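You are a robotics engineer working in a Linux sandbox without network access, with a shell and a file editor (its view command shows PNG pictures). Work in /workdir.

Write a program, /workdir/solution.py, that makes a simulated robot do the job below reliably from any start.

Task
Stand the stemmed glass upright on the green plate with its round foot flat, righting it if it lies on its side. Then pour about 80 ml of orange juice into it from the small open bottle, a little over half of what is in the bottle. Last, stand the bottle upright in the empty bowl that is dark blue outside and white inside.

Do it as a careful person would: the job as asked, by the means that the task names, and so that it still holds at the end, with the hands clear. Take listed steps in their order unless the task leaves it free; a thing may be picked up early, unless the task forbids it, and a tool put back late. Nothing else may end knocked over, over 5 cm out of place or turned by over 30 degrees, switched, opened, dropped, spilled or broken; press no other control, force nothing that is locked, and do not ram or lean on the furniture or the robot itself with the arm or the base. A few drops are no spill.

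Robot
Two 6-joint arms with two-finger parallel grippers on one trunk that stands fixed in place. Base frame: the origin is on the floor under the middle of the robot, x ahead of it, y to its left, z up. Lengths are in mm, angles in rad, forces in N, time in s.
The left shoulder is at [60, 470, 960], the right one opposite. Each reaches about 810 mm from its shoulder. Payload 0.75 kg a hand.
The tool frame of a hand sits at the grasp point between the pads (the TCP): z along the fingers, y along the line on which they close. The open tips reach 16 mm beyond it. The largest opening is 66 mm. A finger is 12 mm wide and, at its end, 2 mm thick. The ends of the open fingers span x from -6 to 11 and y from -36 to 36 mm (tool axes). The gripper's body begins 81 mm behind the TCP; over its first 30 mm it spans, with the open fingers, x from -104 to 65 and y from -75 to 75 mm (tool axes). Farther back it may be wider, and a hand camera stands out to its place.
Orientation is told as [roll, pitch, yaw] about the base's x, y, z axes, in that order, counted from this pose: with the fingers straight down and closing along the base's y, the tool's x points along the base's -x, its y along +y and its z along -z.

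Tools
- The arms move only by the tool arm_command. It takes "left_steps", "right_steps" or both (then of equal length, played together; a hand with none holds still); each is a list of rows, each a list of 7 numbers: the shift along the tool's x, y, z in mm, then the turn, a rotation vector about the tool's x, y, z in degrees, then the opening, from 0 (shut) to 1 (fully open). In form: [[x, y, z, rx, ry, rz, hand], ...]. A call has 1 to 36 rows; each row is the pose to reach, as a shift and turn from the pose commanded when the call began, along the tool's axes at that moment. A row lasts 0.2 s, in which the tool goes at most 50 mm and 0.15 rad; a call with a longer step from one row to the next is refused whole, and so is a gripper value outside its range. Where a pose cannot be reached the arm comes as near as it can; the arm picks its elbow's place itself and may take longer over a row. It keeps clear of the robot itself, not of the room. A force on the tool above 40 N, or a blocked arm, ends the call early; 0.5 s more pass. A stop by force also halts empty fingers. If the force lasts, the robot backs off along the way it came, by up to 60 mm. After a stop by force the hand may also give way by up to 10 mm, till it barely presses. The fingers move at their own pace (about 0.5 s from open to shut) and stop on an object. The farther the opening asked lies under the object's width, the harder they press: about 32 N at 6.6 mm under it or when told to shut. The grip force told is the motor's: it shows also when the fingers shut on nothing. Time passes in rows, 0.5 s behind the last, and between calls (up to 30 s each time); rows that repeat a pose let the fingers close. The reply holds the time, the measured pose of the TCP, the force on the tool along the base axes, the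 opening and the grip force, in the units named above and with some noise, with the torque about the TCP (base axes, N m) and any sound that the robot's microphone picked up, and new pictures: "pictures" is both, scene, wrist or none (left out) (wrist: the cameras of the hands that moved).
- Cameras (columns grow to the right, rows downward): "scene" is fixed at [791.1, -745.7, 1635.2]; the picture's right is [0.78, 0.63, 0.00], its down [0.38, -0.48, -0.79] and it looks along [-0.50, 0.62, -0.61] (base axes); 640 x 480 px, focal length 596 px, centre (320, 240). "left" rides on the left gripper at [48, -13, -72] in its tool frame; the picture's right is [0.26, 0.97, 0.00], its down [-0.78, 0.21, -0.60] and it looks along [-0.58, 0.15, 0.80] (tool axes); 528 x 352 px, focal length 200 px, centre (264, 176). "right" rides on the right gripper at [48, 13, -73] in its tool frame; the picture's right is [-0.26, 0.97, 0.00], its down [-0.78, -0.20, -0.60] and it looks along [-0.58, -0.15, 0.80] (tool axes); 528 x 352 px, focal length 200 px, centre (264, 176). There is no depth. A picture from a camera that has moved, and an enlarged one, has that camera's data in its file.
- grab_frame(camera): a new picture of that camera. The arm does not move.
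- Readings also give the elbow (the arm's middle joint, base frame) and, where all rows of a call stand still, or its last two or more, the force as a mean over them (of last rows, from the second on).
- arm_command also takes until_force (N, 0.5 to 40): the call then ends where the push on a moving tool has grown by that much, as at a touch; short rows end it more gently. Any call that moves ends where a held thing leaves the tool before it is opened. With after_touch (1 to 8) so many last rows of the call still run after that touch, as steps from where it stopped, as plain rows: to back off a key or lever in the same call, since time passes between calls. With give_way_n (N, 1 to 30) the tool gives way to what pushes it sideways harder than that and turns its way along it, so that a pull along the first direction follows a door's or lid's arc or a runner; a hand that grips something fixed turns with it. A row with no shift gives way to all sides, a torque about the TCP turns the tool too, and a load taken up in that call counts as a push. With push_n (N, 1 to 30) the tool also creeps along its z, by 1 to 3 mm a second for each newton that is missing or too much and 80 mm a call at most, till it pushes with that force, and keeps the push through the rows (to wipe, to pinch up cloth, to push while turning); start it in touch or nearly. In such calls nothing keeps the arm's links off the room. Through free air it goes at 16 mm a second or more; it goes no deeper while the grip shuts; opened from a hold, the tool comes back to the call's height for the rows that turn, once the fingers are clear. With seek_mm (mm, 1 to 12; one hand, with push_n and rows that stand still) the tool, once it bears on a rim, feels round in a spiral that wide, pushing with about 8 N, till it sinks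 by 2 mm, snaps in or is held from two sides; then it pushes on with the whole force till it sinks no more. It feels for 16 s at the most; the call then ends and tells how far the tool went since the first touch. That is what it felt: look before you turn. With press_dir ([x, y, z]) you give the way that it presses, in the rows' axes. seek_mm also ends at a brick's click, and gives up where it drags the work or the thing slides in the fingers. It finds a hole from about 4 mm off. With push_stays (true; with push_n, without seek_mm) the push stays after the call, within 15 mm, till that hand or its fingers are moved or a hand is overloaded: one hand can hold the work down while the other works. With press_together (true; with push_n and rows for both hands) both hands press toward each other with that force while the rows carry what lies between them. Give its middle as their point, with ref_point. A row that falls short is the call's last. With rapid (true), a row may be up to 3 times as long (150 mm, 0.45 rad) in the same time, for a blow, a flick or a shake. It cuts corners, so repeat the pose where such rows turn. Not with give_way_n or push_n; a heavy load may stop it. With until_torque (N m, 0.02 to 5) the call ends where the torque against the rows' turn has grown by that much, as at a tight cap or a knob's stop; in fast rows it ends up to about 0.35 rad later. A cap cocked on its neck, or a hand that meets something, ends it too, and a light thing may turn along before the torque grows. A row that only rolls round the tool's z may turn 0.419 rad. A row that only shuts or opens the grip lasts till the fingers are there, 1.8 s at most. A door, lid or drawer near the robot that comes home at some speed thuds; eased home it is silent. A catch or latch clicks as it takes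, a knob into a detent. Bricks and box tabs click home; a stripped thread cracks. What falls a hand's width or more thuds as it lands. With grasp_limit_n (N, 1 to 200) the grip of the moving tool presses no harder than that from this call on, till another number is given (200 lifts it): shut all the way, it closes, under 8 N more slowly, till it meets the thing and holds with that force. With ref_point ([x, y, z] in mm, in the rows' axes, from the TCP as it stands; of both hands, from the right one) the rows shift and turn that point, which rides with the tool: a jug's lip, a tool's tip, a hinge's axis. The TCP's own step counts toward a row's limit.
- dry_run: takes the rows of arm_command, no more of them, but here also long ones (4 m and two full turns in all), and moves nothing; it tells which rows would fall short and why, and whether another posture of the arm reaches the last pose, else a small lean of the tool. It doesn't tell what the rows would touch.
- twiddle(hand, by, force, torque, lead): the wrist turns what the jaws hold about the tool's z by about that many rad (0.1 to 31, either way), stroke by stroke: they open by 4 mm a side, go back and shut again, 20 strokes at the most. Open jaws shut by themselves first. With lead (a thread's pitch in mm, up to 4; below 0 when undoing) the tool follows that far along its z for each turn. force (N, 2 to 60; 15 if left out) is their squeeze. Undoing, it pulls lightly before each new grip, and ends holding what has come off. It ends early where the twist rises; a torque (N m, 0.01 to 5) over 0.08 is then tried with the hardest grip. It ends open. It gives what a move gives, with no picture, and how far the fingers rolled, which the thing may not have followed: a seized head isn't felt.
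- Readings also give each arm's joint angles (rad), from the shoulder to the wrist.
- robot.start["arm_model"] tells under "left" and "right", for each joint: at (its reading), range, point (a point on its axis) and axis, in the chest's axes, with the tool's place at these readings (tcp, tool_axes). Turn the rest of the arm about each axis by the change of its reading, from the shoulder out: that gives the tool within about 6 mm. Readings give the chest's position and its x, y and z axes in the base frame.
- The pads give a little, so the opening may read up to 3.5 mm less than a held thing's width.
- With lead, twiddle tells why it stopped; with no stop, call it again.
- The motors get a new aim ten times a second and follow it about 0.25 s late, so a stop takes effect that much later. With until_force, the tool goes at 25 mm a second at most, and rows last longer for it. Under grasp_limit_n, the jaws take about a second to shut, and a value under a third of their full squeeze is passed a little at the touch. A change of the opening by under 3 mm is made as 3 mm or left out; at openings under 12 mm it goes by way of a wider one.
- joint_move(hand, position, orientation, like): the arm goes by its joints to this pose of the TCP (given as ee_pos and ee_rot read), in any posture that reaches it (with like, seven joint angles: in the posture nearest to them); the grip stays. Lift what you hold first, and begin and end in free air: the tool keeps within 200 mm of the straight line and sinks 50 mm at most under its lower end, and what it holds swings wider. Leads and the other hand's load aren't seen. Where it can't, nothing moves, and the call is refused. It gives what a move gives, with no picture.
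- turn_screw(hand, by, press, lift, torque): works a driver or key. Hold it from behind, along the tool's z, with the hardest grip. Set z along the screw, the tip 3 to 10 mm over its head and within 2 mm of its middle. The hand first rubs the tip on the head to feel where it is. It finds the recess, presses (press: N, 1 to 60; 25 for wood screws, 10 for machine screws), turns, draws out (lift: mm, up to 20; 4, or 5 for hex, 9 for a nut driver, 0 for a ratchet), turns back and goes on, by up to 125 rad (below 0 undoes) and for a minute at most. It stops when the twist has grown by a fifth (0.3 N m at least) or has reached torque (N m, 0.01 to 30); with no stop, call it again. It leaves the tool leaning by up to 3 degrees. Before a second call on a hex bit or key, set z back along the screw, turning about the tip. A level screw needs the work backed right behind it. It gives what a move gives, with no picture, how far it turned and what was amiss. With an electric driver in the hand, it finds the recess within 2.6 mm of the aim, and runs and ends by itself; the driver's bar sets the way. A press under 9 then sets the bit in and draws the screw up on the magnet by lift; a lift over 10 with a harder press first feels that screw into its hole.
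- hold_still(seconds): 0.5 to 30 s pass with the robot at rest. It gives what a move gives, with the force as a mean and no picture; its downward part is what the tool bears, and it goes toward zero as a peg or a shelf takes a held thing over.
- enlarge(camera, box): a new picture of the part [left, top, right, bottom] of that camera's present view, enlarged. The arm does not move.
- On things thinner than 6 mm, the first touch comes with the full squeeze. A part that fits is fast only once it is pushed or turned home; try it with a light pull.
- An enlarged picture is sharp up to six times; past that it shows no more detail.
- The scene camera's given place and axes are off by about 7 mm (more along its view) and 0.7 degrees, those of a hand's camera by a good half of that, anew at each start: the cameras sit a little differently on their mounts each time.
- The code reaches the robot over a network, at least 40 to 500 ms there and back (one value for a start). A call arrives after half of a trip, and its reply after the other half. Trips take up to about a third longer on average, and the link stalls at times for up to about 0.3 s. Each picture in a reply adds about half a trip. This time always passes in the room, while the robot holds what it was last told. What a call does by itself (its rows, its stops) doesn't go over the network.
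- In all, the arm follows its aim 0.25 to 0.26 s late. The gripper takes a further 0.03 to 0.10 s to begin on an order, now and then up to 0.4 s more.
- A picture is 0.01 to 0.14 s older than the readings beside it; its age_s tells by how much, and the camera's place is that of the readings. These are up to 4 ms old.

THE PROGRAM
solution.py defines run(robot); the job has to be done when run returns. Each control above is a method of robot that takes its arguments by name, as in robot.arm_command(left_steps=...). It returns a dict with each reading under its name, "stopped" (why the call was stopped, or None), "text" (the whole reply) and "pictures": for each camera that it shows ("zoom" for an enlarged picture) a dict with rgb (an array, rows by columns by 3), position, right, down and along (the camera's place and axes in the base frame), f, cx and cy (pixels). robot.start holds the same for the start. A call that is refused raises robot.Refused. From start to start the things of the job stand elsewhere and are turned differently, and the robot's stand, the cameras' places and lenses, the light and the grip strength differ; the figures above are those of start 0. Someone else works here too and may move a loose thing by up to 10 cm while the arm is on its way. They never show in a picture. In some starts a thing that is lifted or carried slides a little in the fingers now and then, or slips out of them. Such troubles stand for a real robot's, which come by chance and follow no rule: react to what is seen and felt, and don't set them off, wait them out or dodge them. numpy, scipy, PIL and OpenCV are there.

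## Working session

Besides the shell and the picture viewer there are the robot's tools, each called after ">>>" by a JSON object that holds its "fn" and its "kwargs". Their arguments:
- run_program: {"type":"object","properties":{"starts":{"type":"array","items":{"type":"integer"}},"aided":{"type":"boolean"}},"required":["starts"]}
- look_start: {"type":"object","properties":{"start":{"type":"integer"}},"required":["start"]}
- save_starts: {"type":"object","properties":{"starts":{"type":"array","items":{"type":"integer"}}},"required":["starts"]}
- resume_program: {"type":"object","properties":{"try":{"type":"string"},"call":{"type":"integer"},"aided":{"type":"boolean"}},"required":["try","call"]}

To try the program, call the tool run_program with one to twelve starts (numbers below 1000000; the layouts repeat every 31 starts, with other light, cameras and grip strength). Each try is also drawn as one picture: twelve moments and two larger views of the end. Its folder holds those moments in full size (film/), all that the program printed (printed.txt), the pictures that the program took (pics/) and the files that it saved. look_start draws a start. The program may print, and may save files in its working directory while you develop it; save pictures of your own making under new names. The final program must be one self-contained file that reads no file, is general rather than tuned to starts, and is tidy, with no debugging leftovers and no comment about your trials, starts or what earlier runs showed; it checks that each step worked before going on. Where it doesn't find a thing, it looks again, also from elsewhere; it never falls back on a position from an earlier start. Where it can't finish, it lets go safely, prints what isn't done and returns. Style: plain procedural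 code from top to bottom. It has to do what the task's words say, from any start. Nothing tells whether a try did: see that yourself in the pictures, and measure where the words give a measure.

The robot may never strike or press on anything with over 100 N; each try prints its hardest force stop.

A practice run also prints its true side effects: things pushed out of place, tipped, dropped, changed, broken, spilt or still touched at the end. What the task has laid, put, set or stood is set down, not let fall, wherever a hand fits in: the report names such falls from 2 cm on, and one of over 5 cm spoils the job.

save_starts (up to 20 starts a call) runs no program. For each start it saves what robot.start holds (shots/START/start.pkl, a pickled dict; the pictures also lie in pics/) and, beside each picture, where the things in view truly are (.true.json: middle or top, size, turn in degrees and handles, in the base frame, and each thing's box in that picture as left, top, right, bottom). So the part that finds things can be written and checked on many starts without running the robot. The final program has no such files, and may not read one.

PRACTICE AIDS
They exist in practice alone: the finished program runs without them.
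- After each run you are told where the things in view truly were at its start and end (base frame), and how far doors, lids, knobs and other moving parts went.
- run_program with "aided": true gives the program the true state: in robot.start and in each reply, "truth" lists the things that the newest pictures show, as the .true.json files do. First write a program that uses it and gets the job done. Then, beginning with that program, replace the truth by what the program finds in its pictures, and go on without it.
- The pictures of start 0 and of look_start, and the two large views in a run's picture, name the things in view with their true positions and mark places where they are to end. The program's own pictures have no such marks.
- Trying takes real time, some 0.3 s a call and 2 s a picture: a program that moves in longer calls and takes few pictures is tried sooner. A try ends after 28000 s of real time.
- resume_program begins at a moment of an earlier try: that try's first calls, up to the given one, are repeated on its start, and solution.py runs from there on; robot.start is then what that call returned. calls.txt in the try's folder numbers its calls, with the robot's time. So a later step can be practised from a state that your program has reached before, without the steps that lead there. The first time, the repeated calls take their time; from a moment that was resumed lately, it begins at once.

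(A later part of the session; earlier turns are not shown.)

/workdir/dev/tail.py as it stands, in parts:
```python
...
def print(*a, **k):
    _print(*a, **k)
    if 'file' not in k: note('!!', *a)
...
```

```bash
cd /workdir; ls runs/053_start918720; ls runs/053_start918720/film runs/053_start918720/pics; cat runs/053_start918720/printed.txt; cat runs/053_start918720/calls.txt | cut -c1-220
```

```text
calls.txt
film
film.png
pics
printed.txt
solution.py
runs/053_start918720/film:
00_0s.png
01_41s.png
02_63s.png
03_105s.png
04_139s.png
05_198s.png
06_251s.png
07_352s.png
08_439s.png
09_611s.png
10_719s.png
11_803s.png

runs/053_start918720/pics:
000_left.json
000_left.png
000_right.json
000_right.png
000_scene.json
000_scene.png
001_zoom.json
001_zoom.png
002_zoom.json
002_zoom.png
006_zoom.json
006_zoom.png
009_zoom.json
009_zoom.png
013_zoom.json
013_zoom.png
021_zoom.json
021_zoom.png
027_zoom.json
027_zoom.png
055_zoom.json
055_zoom.png
059_zoom.json
059_zoom.png
060_zoom.json
060_zoom.png
062_zoom.json
062_zoom.png
063_zoom.json
063_zoom.png
065_zoom.json
065_zoom.png
066_zoom.json
066_zoom.png
067_zoom.json
067_zoom.png
069_zoom.json
069_zoom.png
070_zoom.json
070_zoom.png
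071_zoom.json
071_zoom.png
073_zoom.json
073_zoom.png
074_zoom.json
074_zoom.png
075_zoom.json
075_zoom.png
077_zoom.json
077_zoom.png
078_zoom.json
078_zoom.png
082_zoom.json
082_zoom.png
086_zoom.json
086_zoom.png
090_zoom.json
090_zoom.png
094_zoom.json
094_zoom.png
099_zoom.json
099_zoom.png
103_zoom.json
103_zoom.png
104_zoom.json
104_zoom.png
109_zoom.json
109_zoom.png
112_zoom.json
112_zoom.png
116_zoom.json
116_zoom.png
120_zoom.json
120_zoom.png
121_zoom.json
121_zoom.png
122_zoom.json
122_zoom.png
123_zoom.json
123_zoom.png
124_zoom.json
124_zoom.png
126_zoom.json
126_zoom.png
127_zoom.json
127_zoom.png
128_zoom.json
128_zoom.png
129_zoom.json
129_zoom.png
130_zoom.json
130_zoom.png
132_zoom.json
132_zoom.png
133_zoom.json
133_zoom.png
134_zoom.json
134_zoom.png
135_zoom.json
135_zoom.png
140_zoom.json
140_zoom.png
143_zoom.json
143_zoom.png
144_zoom.json
144_zoom.png
147_zoom.json
147_zoom.png
148_zoom.json
148_zoom.png
149_zoom.json
149_zoom.png
150_zoom.json
150_zoom.png
151_zoom.json
151_zoom.png
152_zoom.json
152_zoom.png
153_zoom.json
153_zoom.png
155_zoom.json
155_zoom.png
156_zoom.json
156_zoom.png
157_zoom.json
157_zoom.png
158_zoom.json
158_zoom.png
159_zoom.json
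159_zoom.png
160_zoom.json
160_zoom.png
164_zoom.json
164_zoom.png
168_zoom.json
168_zoom.png
171_zoom.json
171_zoom.png
174_zoom.json
174_zoom.png
179_zoom.json
179_zoom.png
182_zoom.json
182_zoom.png
183_zoom.json
183_zoom.png
185_zoom.json
185_zoom.png
186_zoom.json
186_zoom.png
188_zoom.json
188_zoom.png
189_zoom.json
189_zoom.png
190_zoom.json
190_zoom.png
191_zoom.json
191_zoom.png
192_zoom.json
192_zoom.png
193_zoom.json
193_zoom.png
194_zoom.json
194_zoom.png
196_zoom.json
196_zoom.png
197_zoom.json
197_zoom.png
198_zoom.json
198_zoom.png
199_zoom.json
199_zoom.png
203_zoom.json
203_zoom.png
206_zoom.json
206_zoom.png
209_zoom.json
209_zoom.png
213_zoom.json
213_zoom.png
217_zoom.json
217_zoom.png
220_zoom.json
220_zoom.png
221_zoom.json
221_zoom.png
226_zoom.json
226_zoom.png
229_zoom.json
229_zoom.png
232_zoom.json
232_zoom.png
236_zoom.json
236_zoom.png
237_zoom.json
237_zoom.png
238_zoom.json
238_zoom.png
239_zoom.json
239_zoom.png
240_zoom.json
240_zoom.png
241_zoom.json
241_zoom.png
242_zoom.json
242_zoom.png
243_zoom.json
243_zoom.png
244_zoom.json
244_zoom.png
246_zoom.json
246_zoom.png
247_zoom.json
247_zoom.png
248_zoom.json
248_zoom.png
249_zoom.json
249_zoom.png
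250_zoom.json
250_zoom.png
254_zoom.json
254_zoom.png
258_zoom.json
258_zoom.png
259_zoom.json
259_zoom.png
261_zoom.json
261_zoom.png
262_zoom.json
262_zoom.png
263_zoom.json
263_zoom.png
264_zoom.json
264_zoom.png
265_zoom.json
265_zoom.png
266_zoom.json
266_zoom.png
267_zoom.json
267_zoom.png
268_zoom.json
268_zoom.png
269_zoom.json
269_zoom.png
270_zoom.json
270_zoom.png
272_zoom.json
272_zoom.png
273_zoom.json
273_zoom.png
274_zoom.json
274_zoom.png
277_zoom.json
277_zoom.png
280_zoom.json
280_zoom.png
284_zoom.json
284_zoom.png
287_zoom.json
287_zoom.png
291_zoom.json
291_zoom.png
294_zoom.json
294_zoom.png
295_zoom.json
295_zoom.png
298_zoom.json
298_zoom.png
299_zoom.json
299_zoom.png
300_zoom.json
300_zoom.png
301_zoom.json
301_zoom.png
302_zoom.json
302_zoom.png
303_zoom.json
303_zoom.png
304_zoom.json
304_zoom.png
305_zoom.json
305_zoom.png
306_zoom.json
306_zoom.png
307_zoom.json
307_zoom.png
308_zoom.json
308_zoom.png
309_zoom.json
309_zoom.png
310_zoom.json
310_zoom.png
314_zoom.json
314_zoom.png
317_zoom.json
317_zoom.png
320_zoom.json
320_zoom.png
323_zoom.json
323_zoom.png
328_zoom.json
328_zoom.png
331_zoom.json
331_zoom.png
332_zoom.json
332_zoom.png
336_zoom.json
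336_zoom.png
339_zoom.json
339_zoom.png
342_zoom.json
342_zoom.png
346_zoom.json
346_zoom.png
347_zoom.json
347_zoom.png
348_zoom.json
348_zoom.png
349_zoom.json
349_zoom.png
350_zoom.json
350_zoom.png
351_zoom.json
351_zoom.png
352_zoom.json
352_zoom.png
353_zoom.json
353_zoom.png
354_zoom.json
354_zoom.png
355_zoom.json
355_zoom.png
356_zoom.json
356_zoom.png
357_zoom.json
357_zoom.png
358_zoom.json
358_zoom.png
359_zoom.json
359_zoom.png
364_zoom.json
364_zoom.png
367_zoom.json
367_zoom.png
368_zoom.json
368_zoom.png
370_zoom.json
370_zoom.png
371_zoom.json
371_zoom.png
372_zoom.json
372_zoom.png
373_zoom.json
373_zoom.png
374_zoom.json
374_zoom.png
375_zoom.json
375_zoom.png
376_zoom.json
376_zoom.png
377_zoom.json
377_zoom.png
378_zoom.json
378_zoom.png
379_zoom.json
379_zoom.png
380_zoom.json
380_zoom.png
382_zoom.json
382_zoom.png
383_zoom.json
383_zoom.png
386_zoom.json
386_zoom.png
389_zoom.json
389_zoom.png
392_zoom.json
392_zoom.png
395_zoom.json
395_zoom.png
While standing the glass on the plate: the glass has pivoted too far in the fingers.
While standing the glass on the plate: the glass was not found within reach.
While standing the glass on the plate: the glass was not found within reach.
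While standing the glass on the plate: the glass was not found within reach.
While standing the glass on the plate: the glass was not found within reach.
While standing the glass on the plate: the glass was not found within reach.
While standing the glass on the plate: the glass was not found within reach.
While standing the glass on the plate: the glass was not found within reach.
While standing the glass on the plate: the glass was not found within reach.
While standing the glass on the plate: the glass was not found within reach.
Not done: standing the glass on the plate, pouring the juice, standing the bottle in the bowl. About 0 ml are poured.
1 0.2 s enlarge
2 0.8 s enlarge
3 4.7 s joint_move
4 7.9 s hold_still
5 8.2 s enlarge
6 11.4 s arm_command
7 12.9 s hold_still
8 13.2 s enlarge
9 15.4 s arm_command
10 16.9 s hold_still
11 17.2 s enlarge
12 19.6 s arm_command
13 21.6 s arm_command
14 24.5 s arm_command
15 26.6 s joint_move
16 29.9 s hold_still
17 30.1 s enlarge
18 34.9 s arm_command
19 37.7 s joint_move
20 41.0 s hold_still
21 41.2 s enlarge
22 46.2 s joint_move
23 47.4 s joint_move
24 50.0 s joint_move
25 52.0 s joint_move
26 55.2 s arm_command
27 56.4 s arm_command
28 57.5 s arm_command
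29 58.7 s arm_command
30 59.8 s arm_command
31 61.0 s arm_command
32 62.2 s arm_command
33 63.3 s arm_command
34 64.5 s arm_command
35 65.6 s arm_command
36 66.8 s arm_command
37 68.0 s arm_command
38 69.7 s arm_command
39 73.1 s arm_command
40 76.2 s joint_move
41 78.0 s hold_still
42 78.2 s enlarge
43 80.7 s joint_move
44 83.9 s hold_still
45 84.2 s enlarge
46 85.1 s enlarge
47 87.8 s joint_move
48 88.1 s enlarge
49 90.5 s enlarge
50 92.9 s enlarge
51 95.4 s enlarge
52 97.9 s enlarge
53 100.4 s enlarge
54 102.8 s enlarge
55 105.0 s enlarge
56 107.5 s enlarge
57 110.3 s enlarge
58 112.7 s enlarge
59 115.5 s enlarge
60 118.1 s enlarge
61 124.0 s joint_move
62 127.3 s hold_still
63 127.6 s enlarge
64 131.3 s joint_move
65 134.5 s hold_still
66 134.8 s enlarge
67 139.1 s joint_move
68 142.4 s hold_still
69 142.6 s enlarge
70 146.8 s joint_move
71 150.0 s hold_still
72 150.3 s enlarge
73 154.1 s hold_still
74 155.9 s arm_command
75 159.3 s joint_move
76 159.6 s enlarge
77 162.0 s joint_move
78 165.2 s hold_still
79 165.5 s enlarge
80 166.4 s enlarge
81 169.3 s joint_move
82 172.6 s joint_move
83 175.8 s hold_still
84 176.1 s enlarge
85 179.9 s joint_move
86 183.2 s hold_still
87 183.4 s enlarge
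88 187.5 s joint_move
89 190.7 s hold_still
90 191.0 s enlarge
91 195.2 s joint_move
92 198.4 s hold_still
93 198.7 s enlarge
94 201.1 s enlarge
95 203.7 s enlarge
96 206.3 s enlarge
97 208.9 s enlarge
98 211.5 s enlarge
99 214.0 s enlarge
100 216.7 s enlarge
101 219.2 s enlarge
102 221.8 s enlarge
103 224.3 s enlarge
104 226.8 s enlarge
105 229.4 s enlarge
106 232.1 s enlarge
107 235.9 s hold_still
108 237.7 s arm_command
109 241.1 s joint_move
110 241.4 s enlarge
111 243.8 s joint_move
112 247.1 s hold_still
113 247.4 s enlarge
114 248.3 s enlarge
115 251.1 s joint_move
116 251.4 s enlarge
117 253.8 s enlarge
118 256.4 s enlarge
119 259.0 s enlarge
120 261.2 s enlarge
121 263.4 s enlarge
122 265.8 s enlarge
123 268.2 s enlarge
124 270.9 s enlarge
125 273.3 s enlarge
126 275.7 s enlarge
127 278.3 s enlarge
128 280.6 s enlarge
129 286.0 s joint_move
130 289.3 s hold_still
131 289.5 s enlarge
132 293.2 s joint_move
133 296.5 s hold_still
134 296.7 s enlarge
135 300.9 s joint_move
136 304.1 s hold_still
137 304.4 s enlarge
138 308.4 s joint_move
139 311.7 s hold_still
140 312.0 s enlarge
141 315.9 s hold_still
142 317.7 s arm_command
143 321.1 s joint_move
144 321.4 s enlarge
145 323.8 s joint_move
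146 327.1 s hold_still
147 327.3 s enlarge
148 328.2 s enlarge
149 331.0 s joint_move
150 331.3 s enlarge
151 334.0 s enlarge
152 336.6 s enlarge
153 339.3 s enlarge
154 341.8 s enlarge
155 344.4 s enlarge
156 346.9 s enlarge
157 349.4 s enlarge
158 351.9 s enlarge
159 354.3 s enlarge
160 356.9 s enlarge
161 359.6 s enlarge
162 362.1 s enlarge
163 367.4 s joint_move
164 370.7 s hold_still
165 370.9 s enlarge
166 374.6 s joint_move
167 377.9 s hold_still
168 378.2 s enlarge
169 382.4 s joint_move
170 385.6 s hold_still
171 385.9 s enlarge
172 389.8 s joint_move
173 393.1 s hold_still
174 393.3 s enlarge
175 397.3 s hold_still
176 399.0 s arm_command
177 402.5 s joint_move
178 402.7 s enlarge
179 405.2 s joint_move
180 408.4 s hold_still
181 408.7 s enlarge
182 409.6 s enlarge
183 412.4 s joint_move
184 415.7 s joint_move
185 419.0 s hold_still
186 419.2 s enlarge
187 423.1 s joint_move
188 426.4 s hold_still
189 426.7 s enlarge
190 431.2 s joint_move
191 434.5 s hold_still
192 434.7 s enlarge
193 438.7 s joint_move
194 441.9 s hold_still
195 442.2 s enlarge
196 444.7 s enlarge
197 447.4 s enlarge
198 449.8 s enlarge
199 452.5 s enlarge
200 454.9 s enlarge
201 457.6 s enlarge
202 460.2 s enlarge
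203 462.8 s enlarge
204 465.4 s enlarge
205 467.8 s enlarge
206 470.1 s enlarge
207 472.9 s enlarge
208 475.0 s enlarge
209 478.9 s hold_still
210 480.7 s arm_command
211 484.1 s joint_move
212 484.4 s enlarge
213 486.8 s joint_move
214 490.1 s hold_still
215 490.3 s enlarge
216 491.3 s enlarge
217 494.1 s joint_move
218 494.4 s enlarge
219 496.8 s enlarge
220 499.3 s enlarge
221 502.0 s enlarge
222 504.4 s enlarge
223 506.9 s enlarge
224 509.3 s enlarge
225 512.0 s enlarge
226 514.6 s enlarge
227 517.1 s enlarge
228 519.4 s enlarge
229 521.8 s enlarge
230 524.3 s enlarge
231 529.7 s joint_move
232 532.9 s hold_still
233 533.2 s enlarge
234 537.0 s joint_move
235 540.3 s hold_still
236 540.5 s enlarge
237 545.0 s joint_move
238 548.2 s hold_still
239 548.5 s enlarge
240 552.6 s joint_move
241 555.9 s hold_still
242 556.2 s enlarge
243 560.1 s hold_still
244 561.9 s arm_command
245 565.3 s joint_move
246 565.6 s enlarge
247 568.1 s joint_move
248 571.3 s hold_still
249 571.6 s enlarge
250 572.5 s enlarge
251 575.4 s joint_move
252 575.6 s enlarge
253 578.2 s enlarge
254 580.6 s enlarge
255 583.3 s enlarge
256 585.7 s enlarge
257 588.4 s enlarge
258 590.8 s enlarge
259 593.0 s enlarge
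260 595.6 s enlarge
261 597.9 s enlarge
262 600.2 s enlarge
263 603.1 s enlarge
264 605.5 s enlarge
265 611.2 s joint_move
266 614.4 s hold_still
267 614.7 s enlarge
268 618.5 s joint_move
269 621.8 s hold_still
270 622.0 s enlarge
271 626.3 s joint_move
272 629.6 s hold_still
273 629.9 s enlarge
274 633.7 s joint_move
275 637.0 s hold_still
276 637.3 s enlarge
277 641.1 s hold_still
278 642.9 s arm_command
279 646.3 s joint_move
280 646.5 s enlarge
281 648.9 s joint_move
282 652.2 s hold_still
283 652.5 s enlarge
284 653.3 s enlarge
285 656.1 s joint_move
286 659.4 s joint_move
287 662.6 s hold_still
288 662.9 s enlarge
289 666.4 s joint_move
290 669.7 s hold_still
291 669.9 s enlarge
292 673.9 s joint_move
293 677.2 s hold_still
294 677.4 s enlarge
295 681.3 s joint_move
296 684.5 s hold_still
297 684.8 s enlarge
298 687.0 s enlarge
299 689.4 s enlarge
300 691.7 s enlarge
301 694.2 s enlarge
302 696.5 s enlarge
303 699.1 s enlarge
304 701.6 s enlarge
305 703.9 s enlarge
306 706.4 s enlarge
307 708.6 s enlarge
308 710.7 s enlarge
309 713.1 s enlarge
310 715.4 s enlarge
311 719.1 s hold_still
312 720.9 s arm_command
313 724.3 s joint_move
314 724.6 s enlarge
315 727.0 s joint_move
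316 730.3 s hold_still
317 730.5 s enlarge
318 731.4 s enlarge
319 734.2 s joint_move
320 734.4 s enlarge
321 736.7 s enlarge
322 739.0 s enlarge
323 741.2 s enlarge
324 743.5 s enlarge
325 745.9 s enlarge
326 748.3 s enlarge
327 750.4 s enlarge
328 752.8 s enlarge
329 755.1 s enlarge
330 757.4 s enlarge
331 759.8 s enlarge
332 762.0 s enlarge
333 767.5 s joint_move
334 770.7 s hold_still
335 771.0 s enlarge
336 774.7 s joint_move
337 778.0 s hold_still
338 778.2 s enlarge
339 782.6 s joint_move
340 785.9 s hold_still
341 786.1 s enlarge
342 790.0 s joint_move
343 793.2 s hold_still
344 793.5 s enlarge
345 797.2 s hold_still
346 799.0 s arm_command
347 802.4 s joint_move
```

View /workdir/runs/053_start918720/film.png

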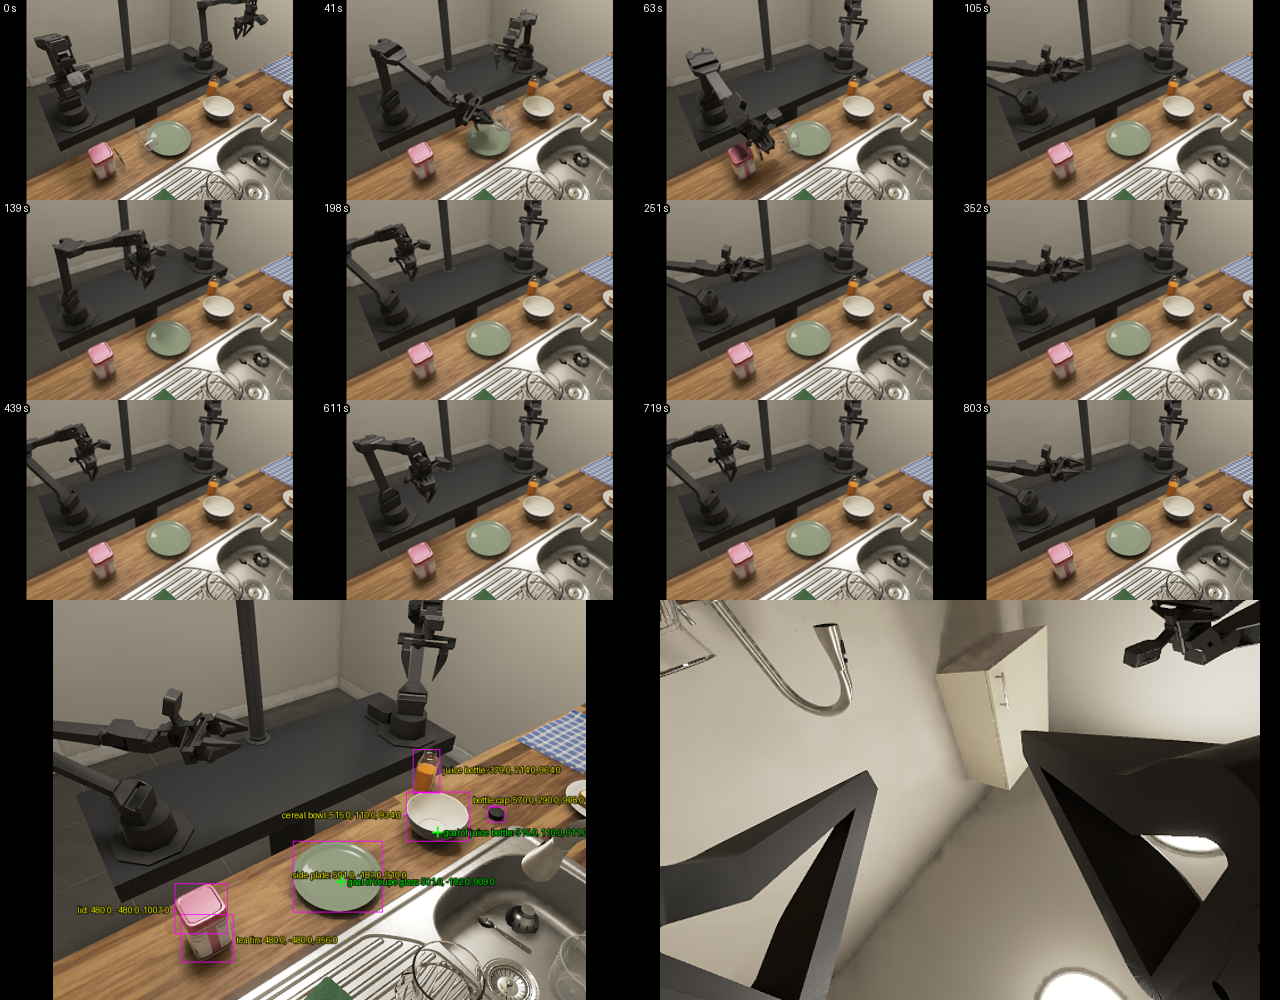

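```bash
cd /workdir; python - <<'E'
from PIL import Image
r='runs/053_start918720/'
fs=[r+'film/00_0s.png',r+'film/01_41s.png',r+'film/02_63s.png',r+'pics/027_zoom.png',r+'pics/055_zoom.png',r+'pics/059_zoom.png']
W=Image.new('RGB',(1920,960))
for i,f in enumerate(fs):
    im=Image.open(f).convert('RGB'); print(f,im.size)
    im.thumbnail((640,480)) if im.size[0]>640 else None
    W.paste(im,(640*(i%3),480*(i//3)))
W.save('dev/v.png')
E
grep -n "def " src/d_task.py src/c_motion.py
```

```text
runs/053_start918720/film/00_0s.png (640, 400)
runs/053_start918720/film/01_41s.png (640, 400)
runs/053_start918720/film/02_63s.png (640, 400)
runs/053_start918720/pics/027_zoom.png (528, 352)
runs/053_start918720/pics/055_zoom.png (640, 480)
runs/053_start918720/pics/059_zoom.png (528, 352)
src/d_task.py:4:def look_at(rig, camera, thing, pose, margin):
src/d_task.py:8:def likely_levels(rig, spread):
src/d_task.py:16:def see_thing(rig, camera, thing, poses, within, slack=0, spread=None):
src/d_task.py:36:def on_counter(position):
src/d_task.py:40:def see_dish(rig, hand, dish):
src/d_task.py:53:def watch(rig, hand, place, height=245, azimuth=None):
src/d_task.py:69:def survey(rig, find, name):
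src/d_task.py:82:def seek_dish(rig, dish):
src/d_task.py:84:    def find(camera, picture):
src/d_task.py:90:def bottle_standing(rig, camera, place, within):
src/d_task.py:105:def seek_bottle(rig):
src/d_task.py:107:    def find(camera, picture):
src/d_task.py:119:def gripping(pose, height, dip):
src/d_task.py:124:def take(rig, hand, thing, pose, grasp_on):
src/d_task.py:155:def between_pads(held):
src/d_task.py:162:def held_pose(rig):
src/d_task.py:166:def pivoted(rig, angles):
src/d_task.py:172:def grip_height(held):
src/d_task.py:177:def lift(rig, hand, thing, held, height):
src/d_task.py:194:def withdraw(rig, hand):
src/d_task.py:205:def steer(rig, dish, offset, axis, stages, spread=None):
src/d_task.py:238:def stand_in(rig, dish, lean=0.0):
src/d_task.py:257:def glass_approaches(glass):
src/d_task.py:269:def seek_glass(rig):
src/d_task.py:293:def pick_glass(rig):
src/d_task.py:295:    def grasp_on(pose):
src/d_task.py:306:def glass_on_plate(rig):
src/d_task.py:316:def stand_glass(rig):
src/d_task.py:354:def squared(bottle, azimuth):
src/d_task.py:359:def carrying_dip(place):
src/d_task.py:368:def pick_bottle(rig):
src/d_task.py:380:def mouth_of(bottle):
src/d_task.py:384:def note_slide(rig):
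src/d_task.py:397:def pass_bottle(rig, dip):
src/d_task.py:402:    def grasp_on(pose):
src/d_task.py:418:def put_back(rig):
src/d_task.py:432:def measure_juice(rig, held):
src/d_task.py:438:def poured(rig):
src/d_task.py:442:def pouring_pose(rig):
src/d_task.py:451:def tilt_for(rig, millilitres):
src/d_task.py:456:def roll(rig):
src/d_task.py:462:def tip(rig, tilt):
src/d_task.py:476:def askew(rig):
src/d_task.py:481:def check_glass(rig):
src/d_task.py:488:def pour(rig):
src/d_task.py:534:def serve_juice(rig):
src/d_task.py:545:def bottle_in_bowl(rig):
src/d_task.py:554:def stand_bottle(rig):
src/d_task.py:575:def recover(rig):
src/d_task.py:596:def run(robot):
src/c_motion.py:8:def hand_axes(azimuth, dip):
src/c_motion.py:13:def bearing(hand, position):
src/c_motion.py:17:def facing(hand, position, dip):
src/c_motion.py:22:def in_arm_plane(hand, pose):
src/c_motion.py:27:def drawn_back(pose, distance):
src/c_motion.py:31:def raised(pose, height):
src/c_motion.py:35:def posture(hand, pose):
src/c_motion.py:55:def in_reach(hand, poses):
src/c_motion.py:59:def first_in_reach(hand, ways):
src/c_motion.py:67:def hand_pose(reading, hand):
src/c_motion.py:72:def grip_width(rig, hand):
src/c_motion.py:76:def take_reply(rig, hand, reply, aim):
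src/c_motion.py:87:def follow(rig, hand, poses):
src/c_motion.py:100:def eased(rows):
src/c_motion.py:106:def glide(rig, hand, pose, speed=160.0):
src/c_motion.py:114:def glide_in_reach(rig, hand, poses, speed):
src/c_motion.py:121:def aim_for(rig, hand, pose):
src/c_motion.py:132:def settle(rig, hand, pose, speed=80.0, plane=False, rounds=5):
src/c_motion.py:142:def run_up(rig, hand, aim, shift):
src/c_motion.py:148:def move_joints(rig, hand, pose):
src/c_motion.py:161:def travel(rig, hand, pose):
src/c_motion.py:169:def touch_down(rig, hand, height):
src/c_motion.py:187:def rest(rig, hand):
src/c_motion.py:191:def set_grip(rig, hand, opening):
src/c_motion.py:196:def come_to_rest(rig):
src/c_motion.py:202:def look(rig, camera, middle, radius):
```

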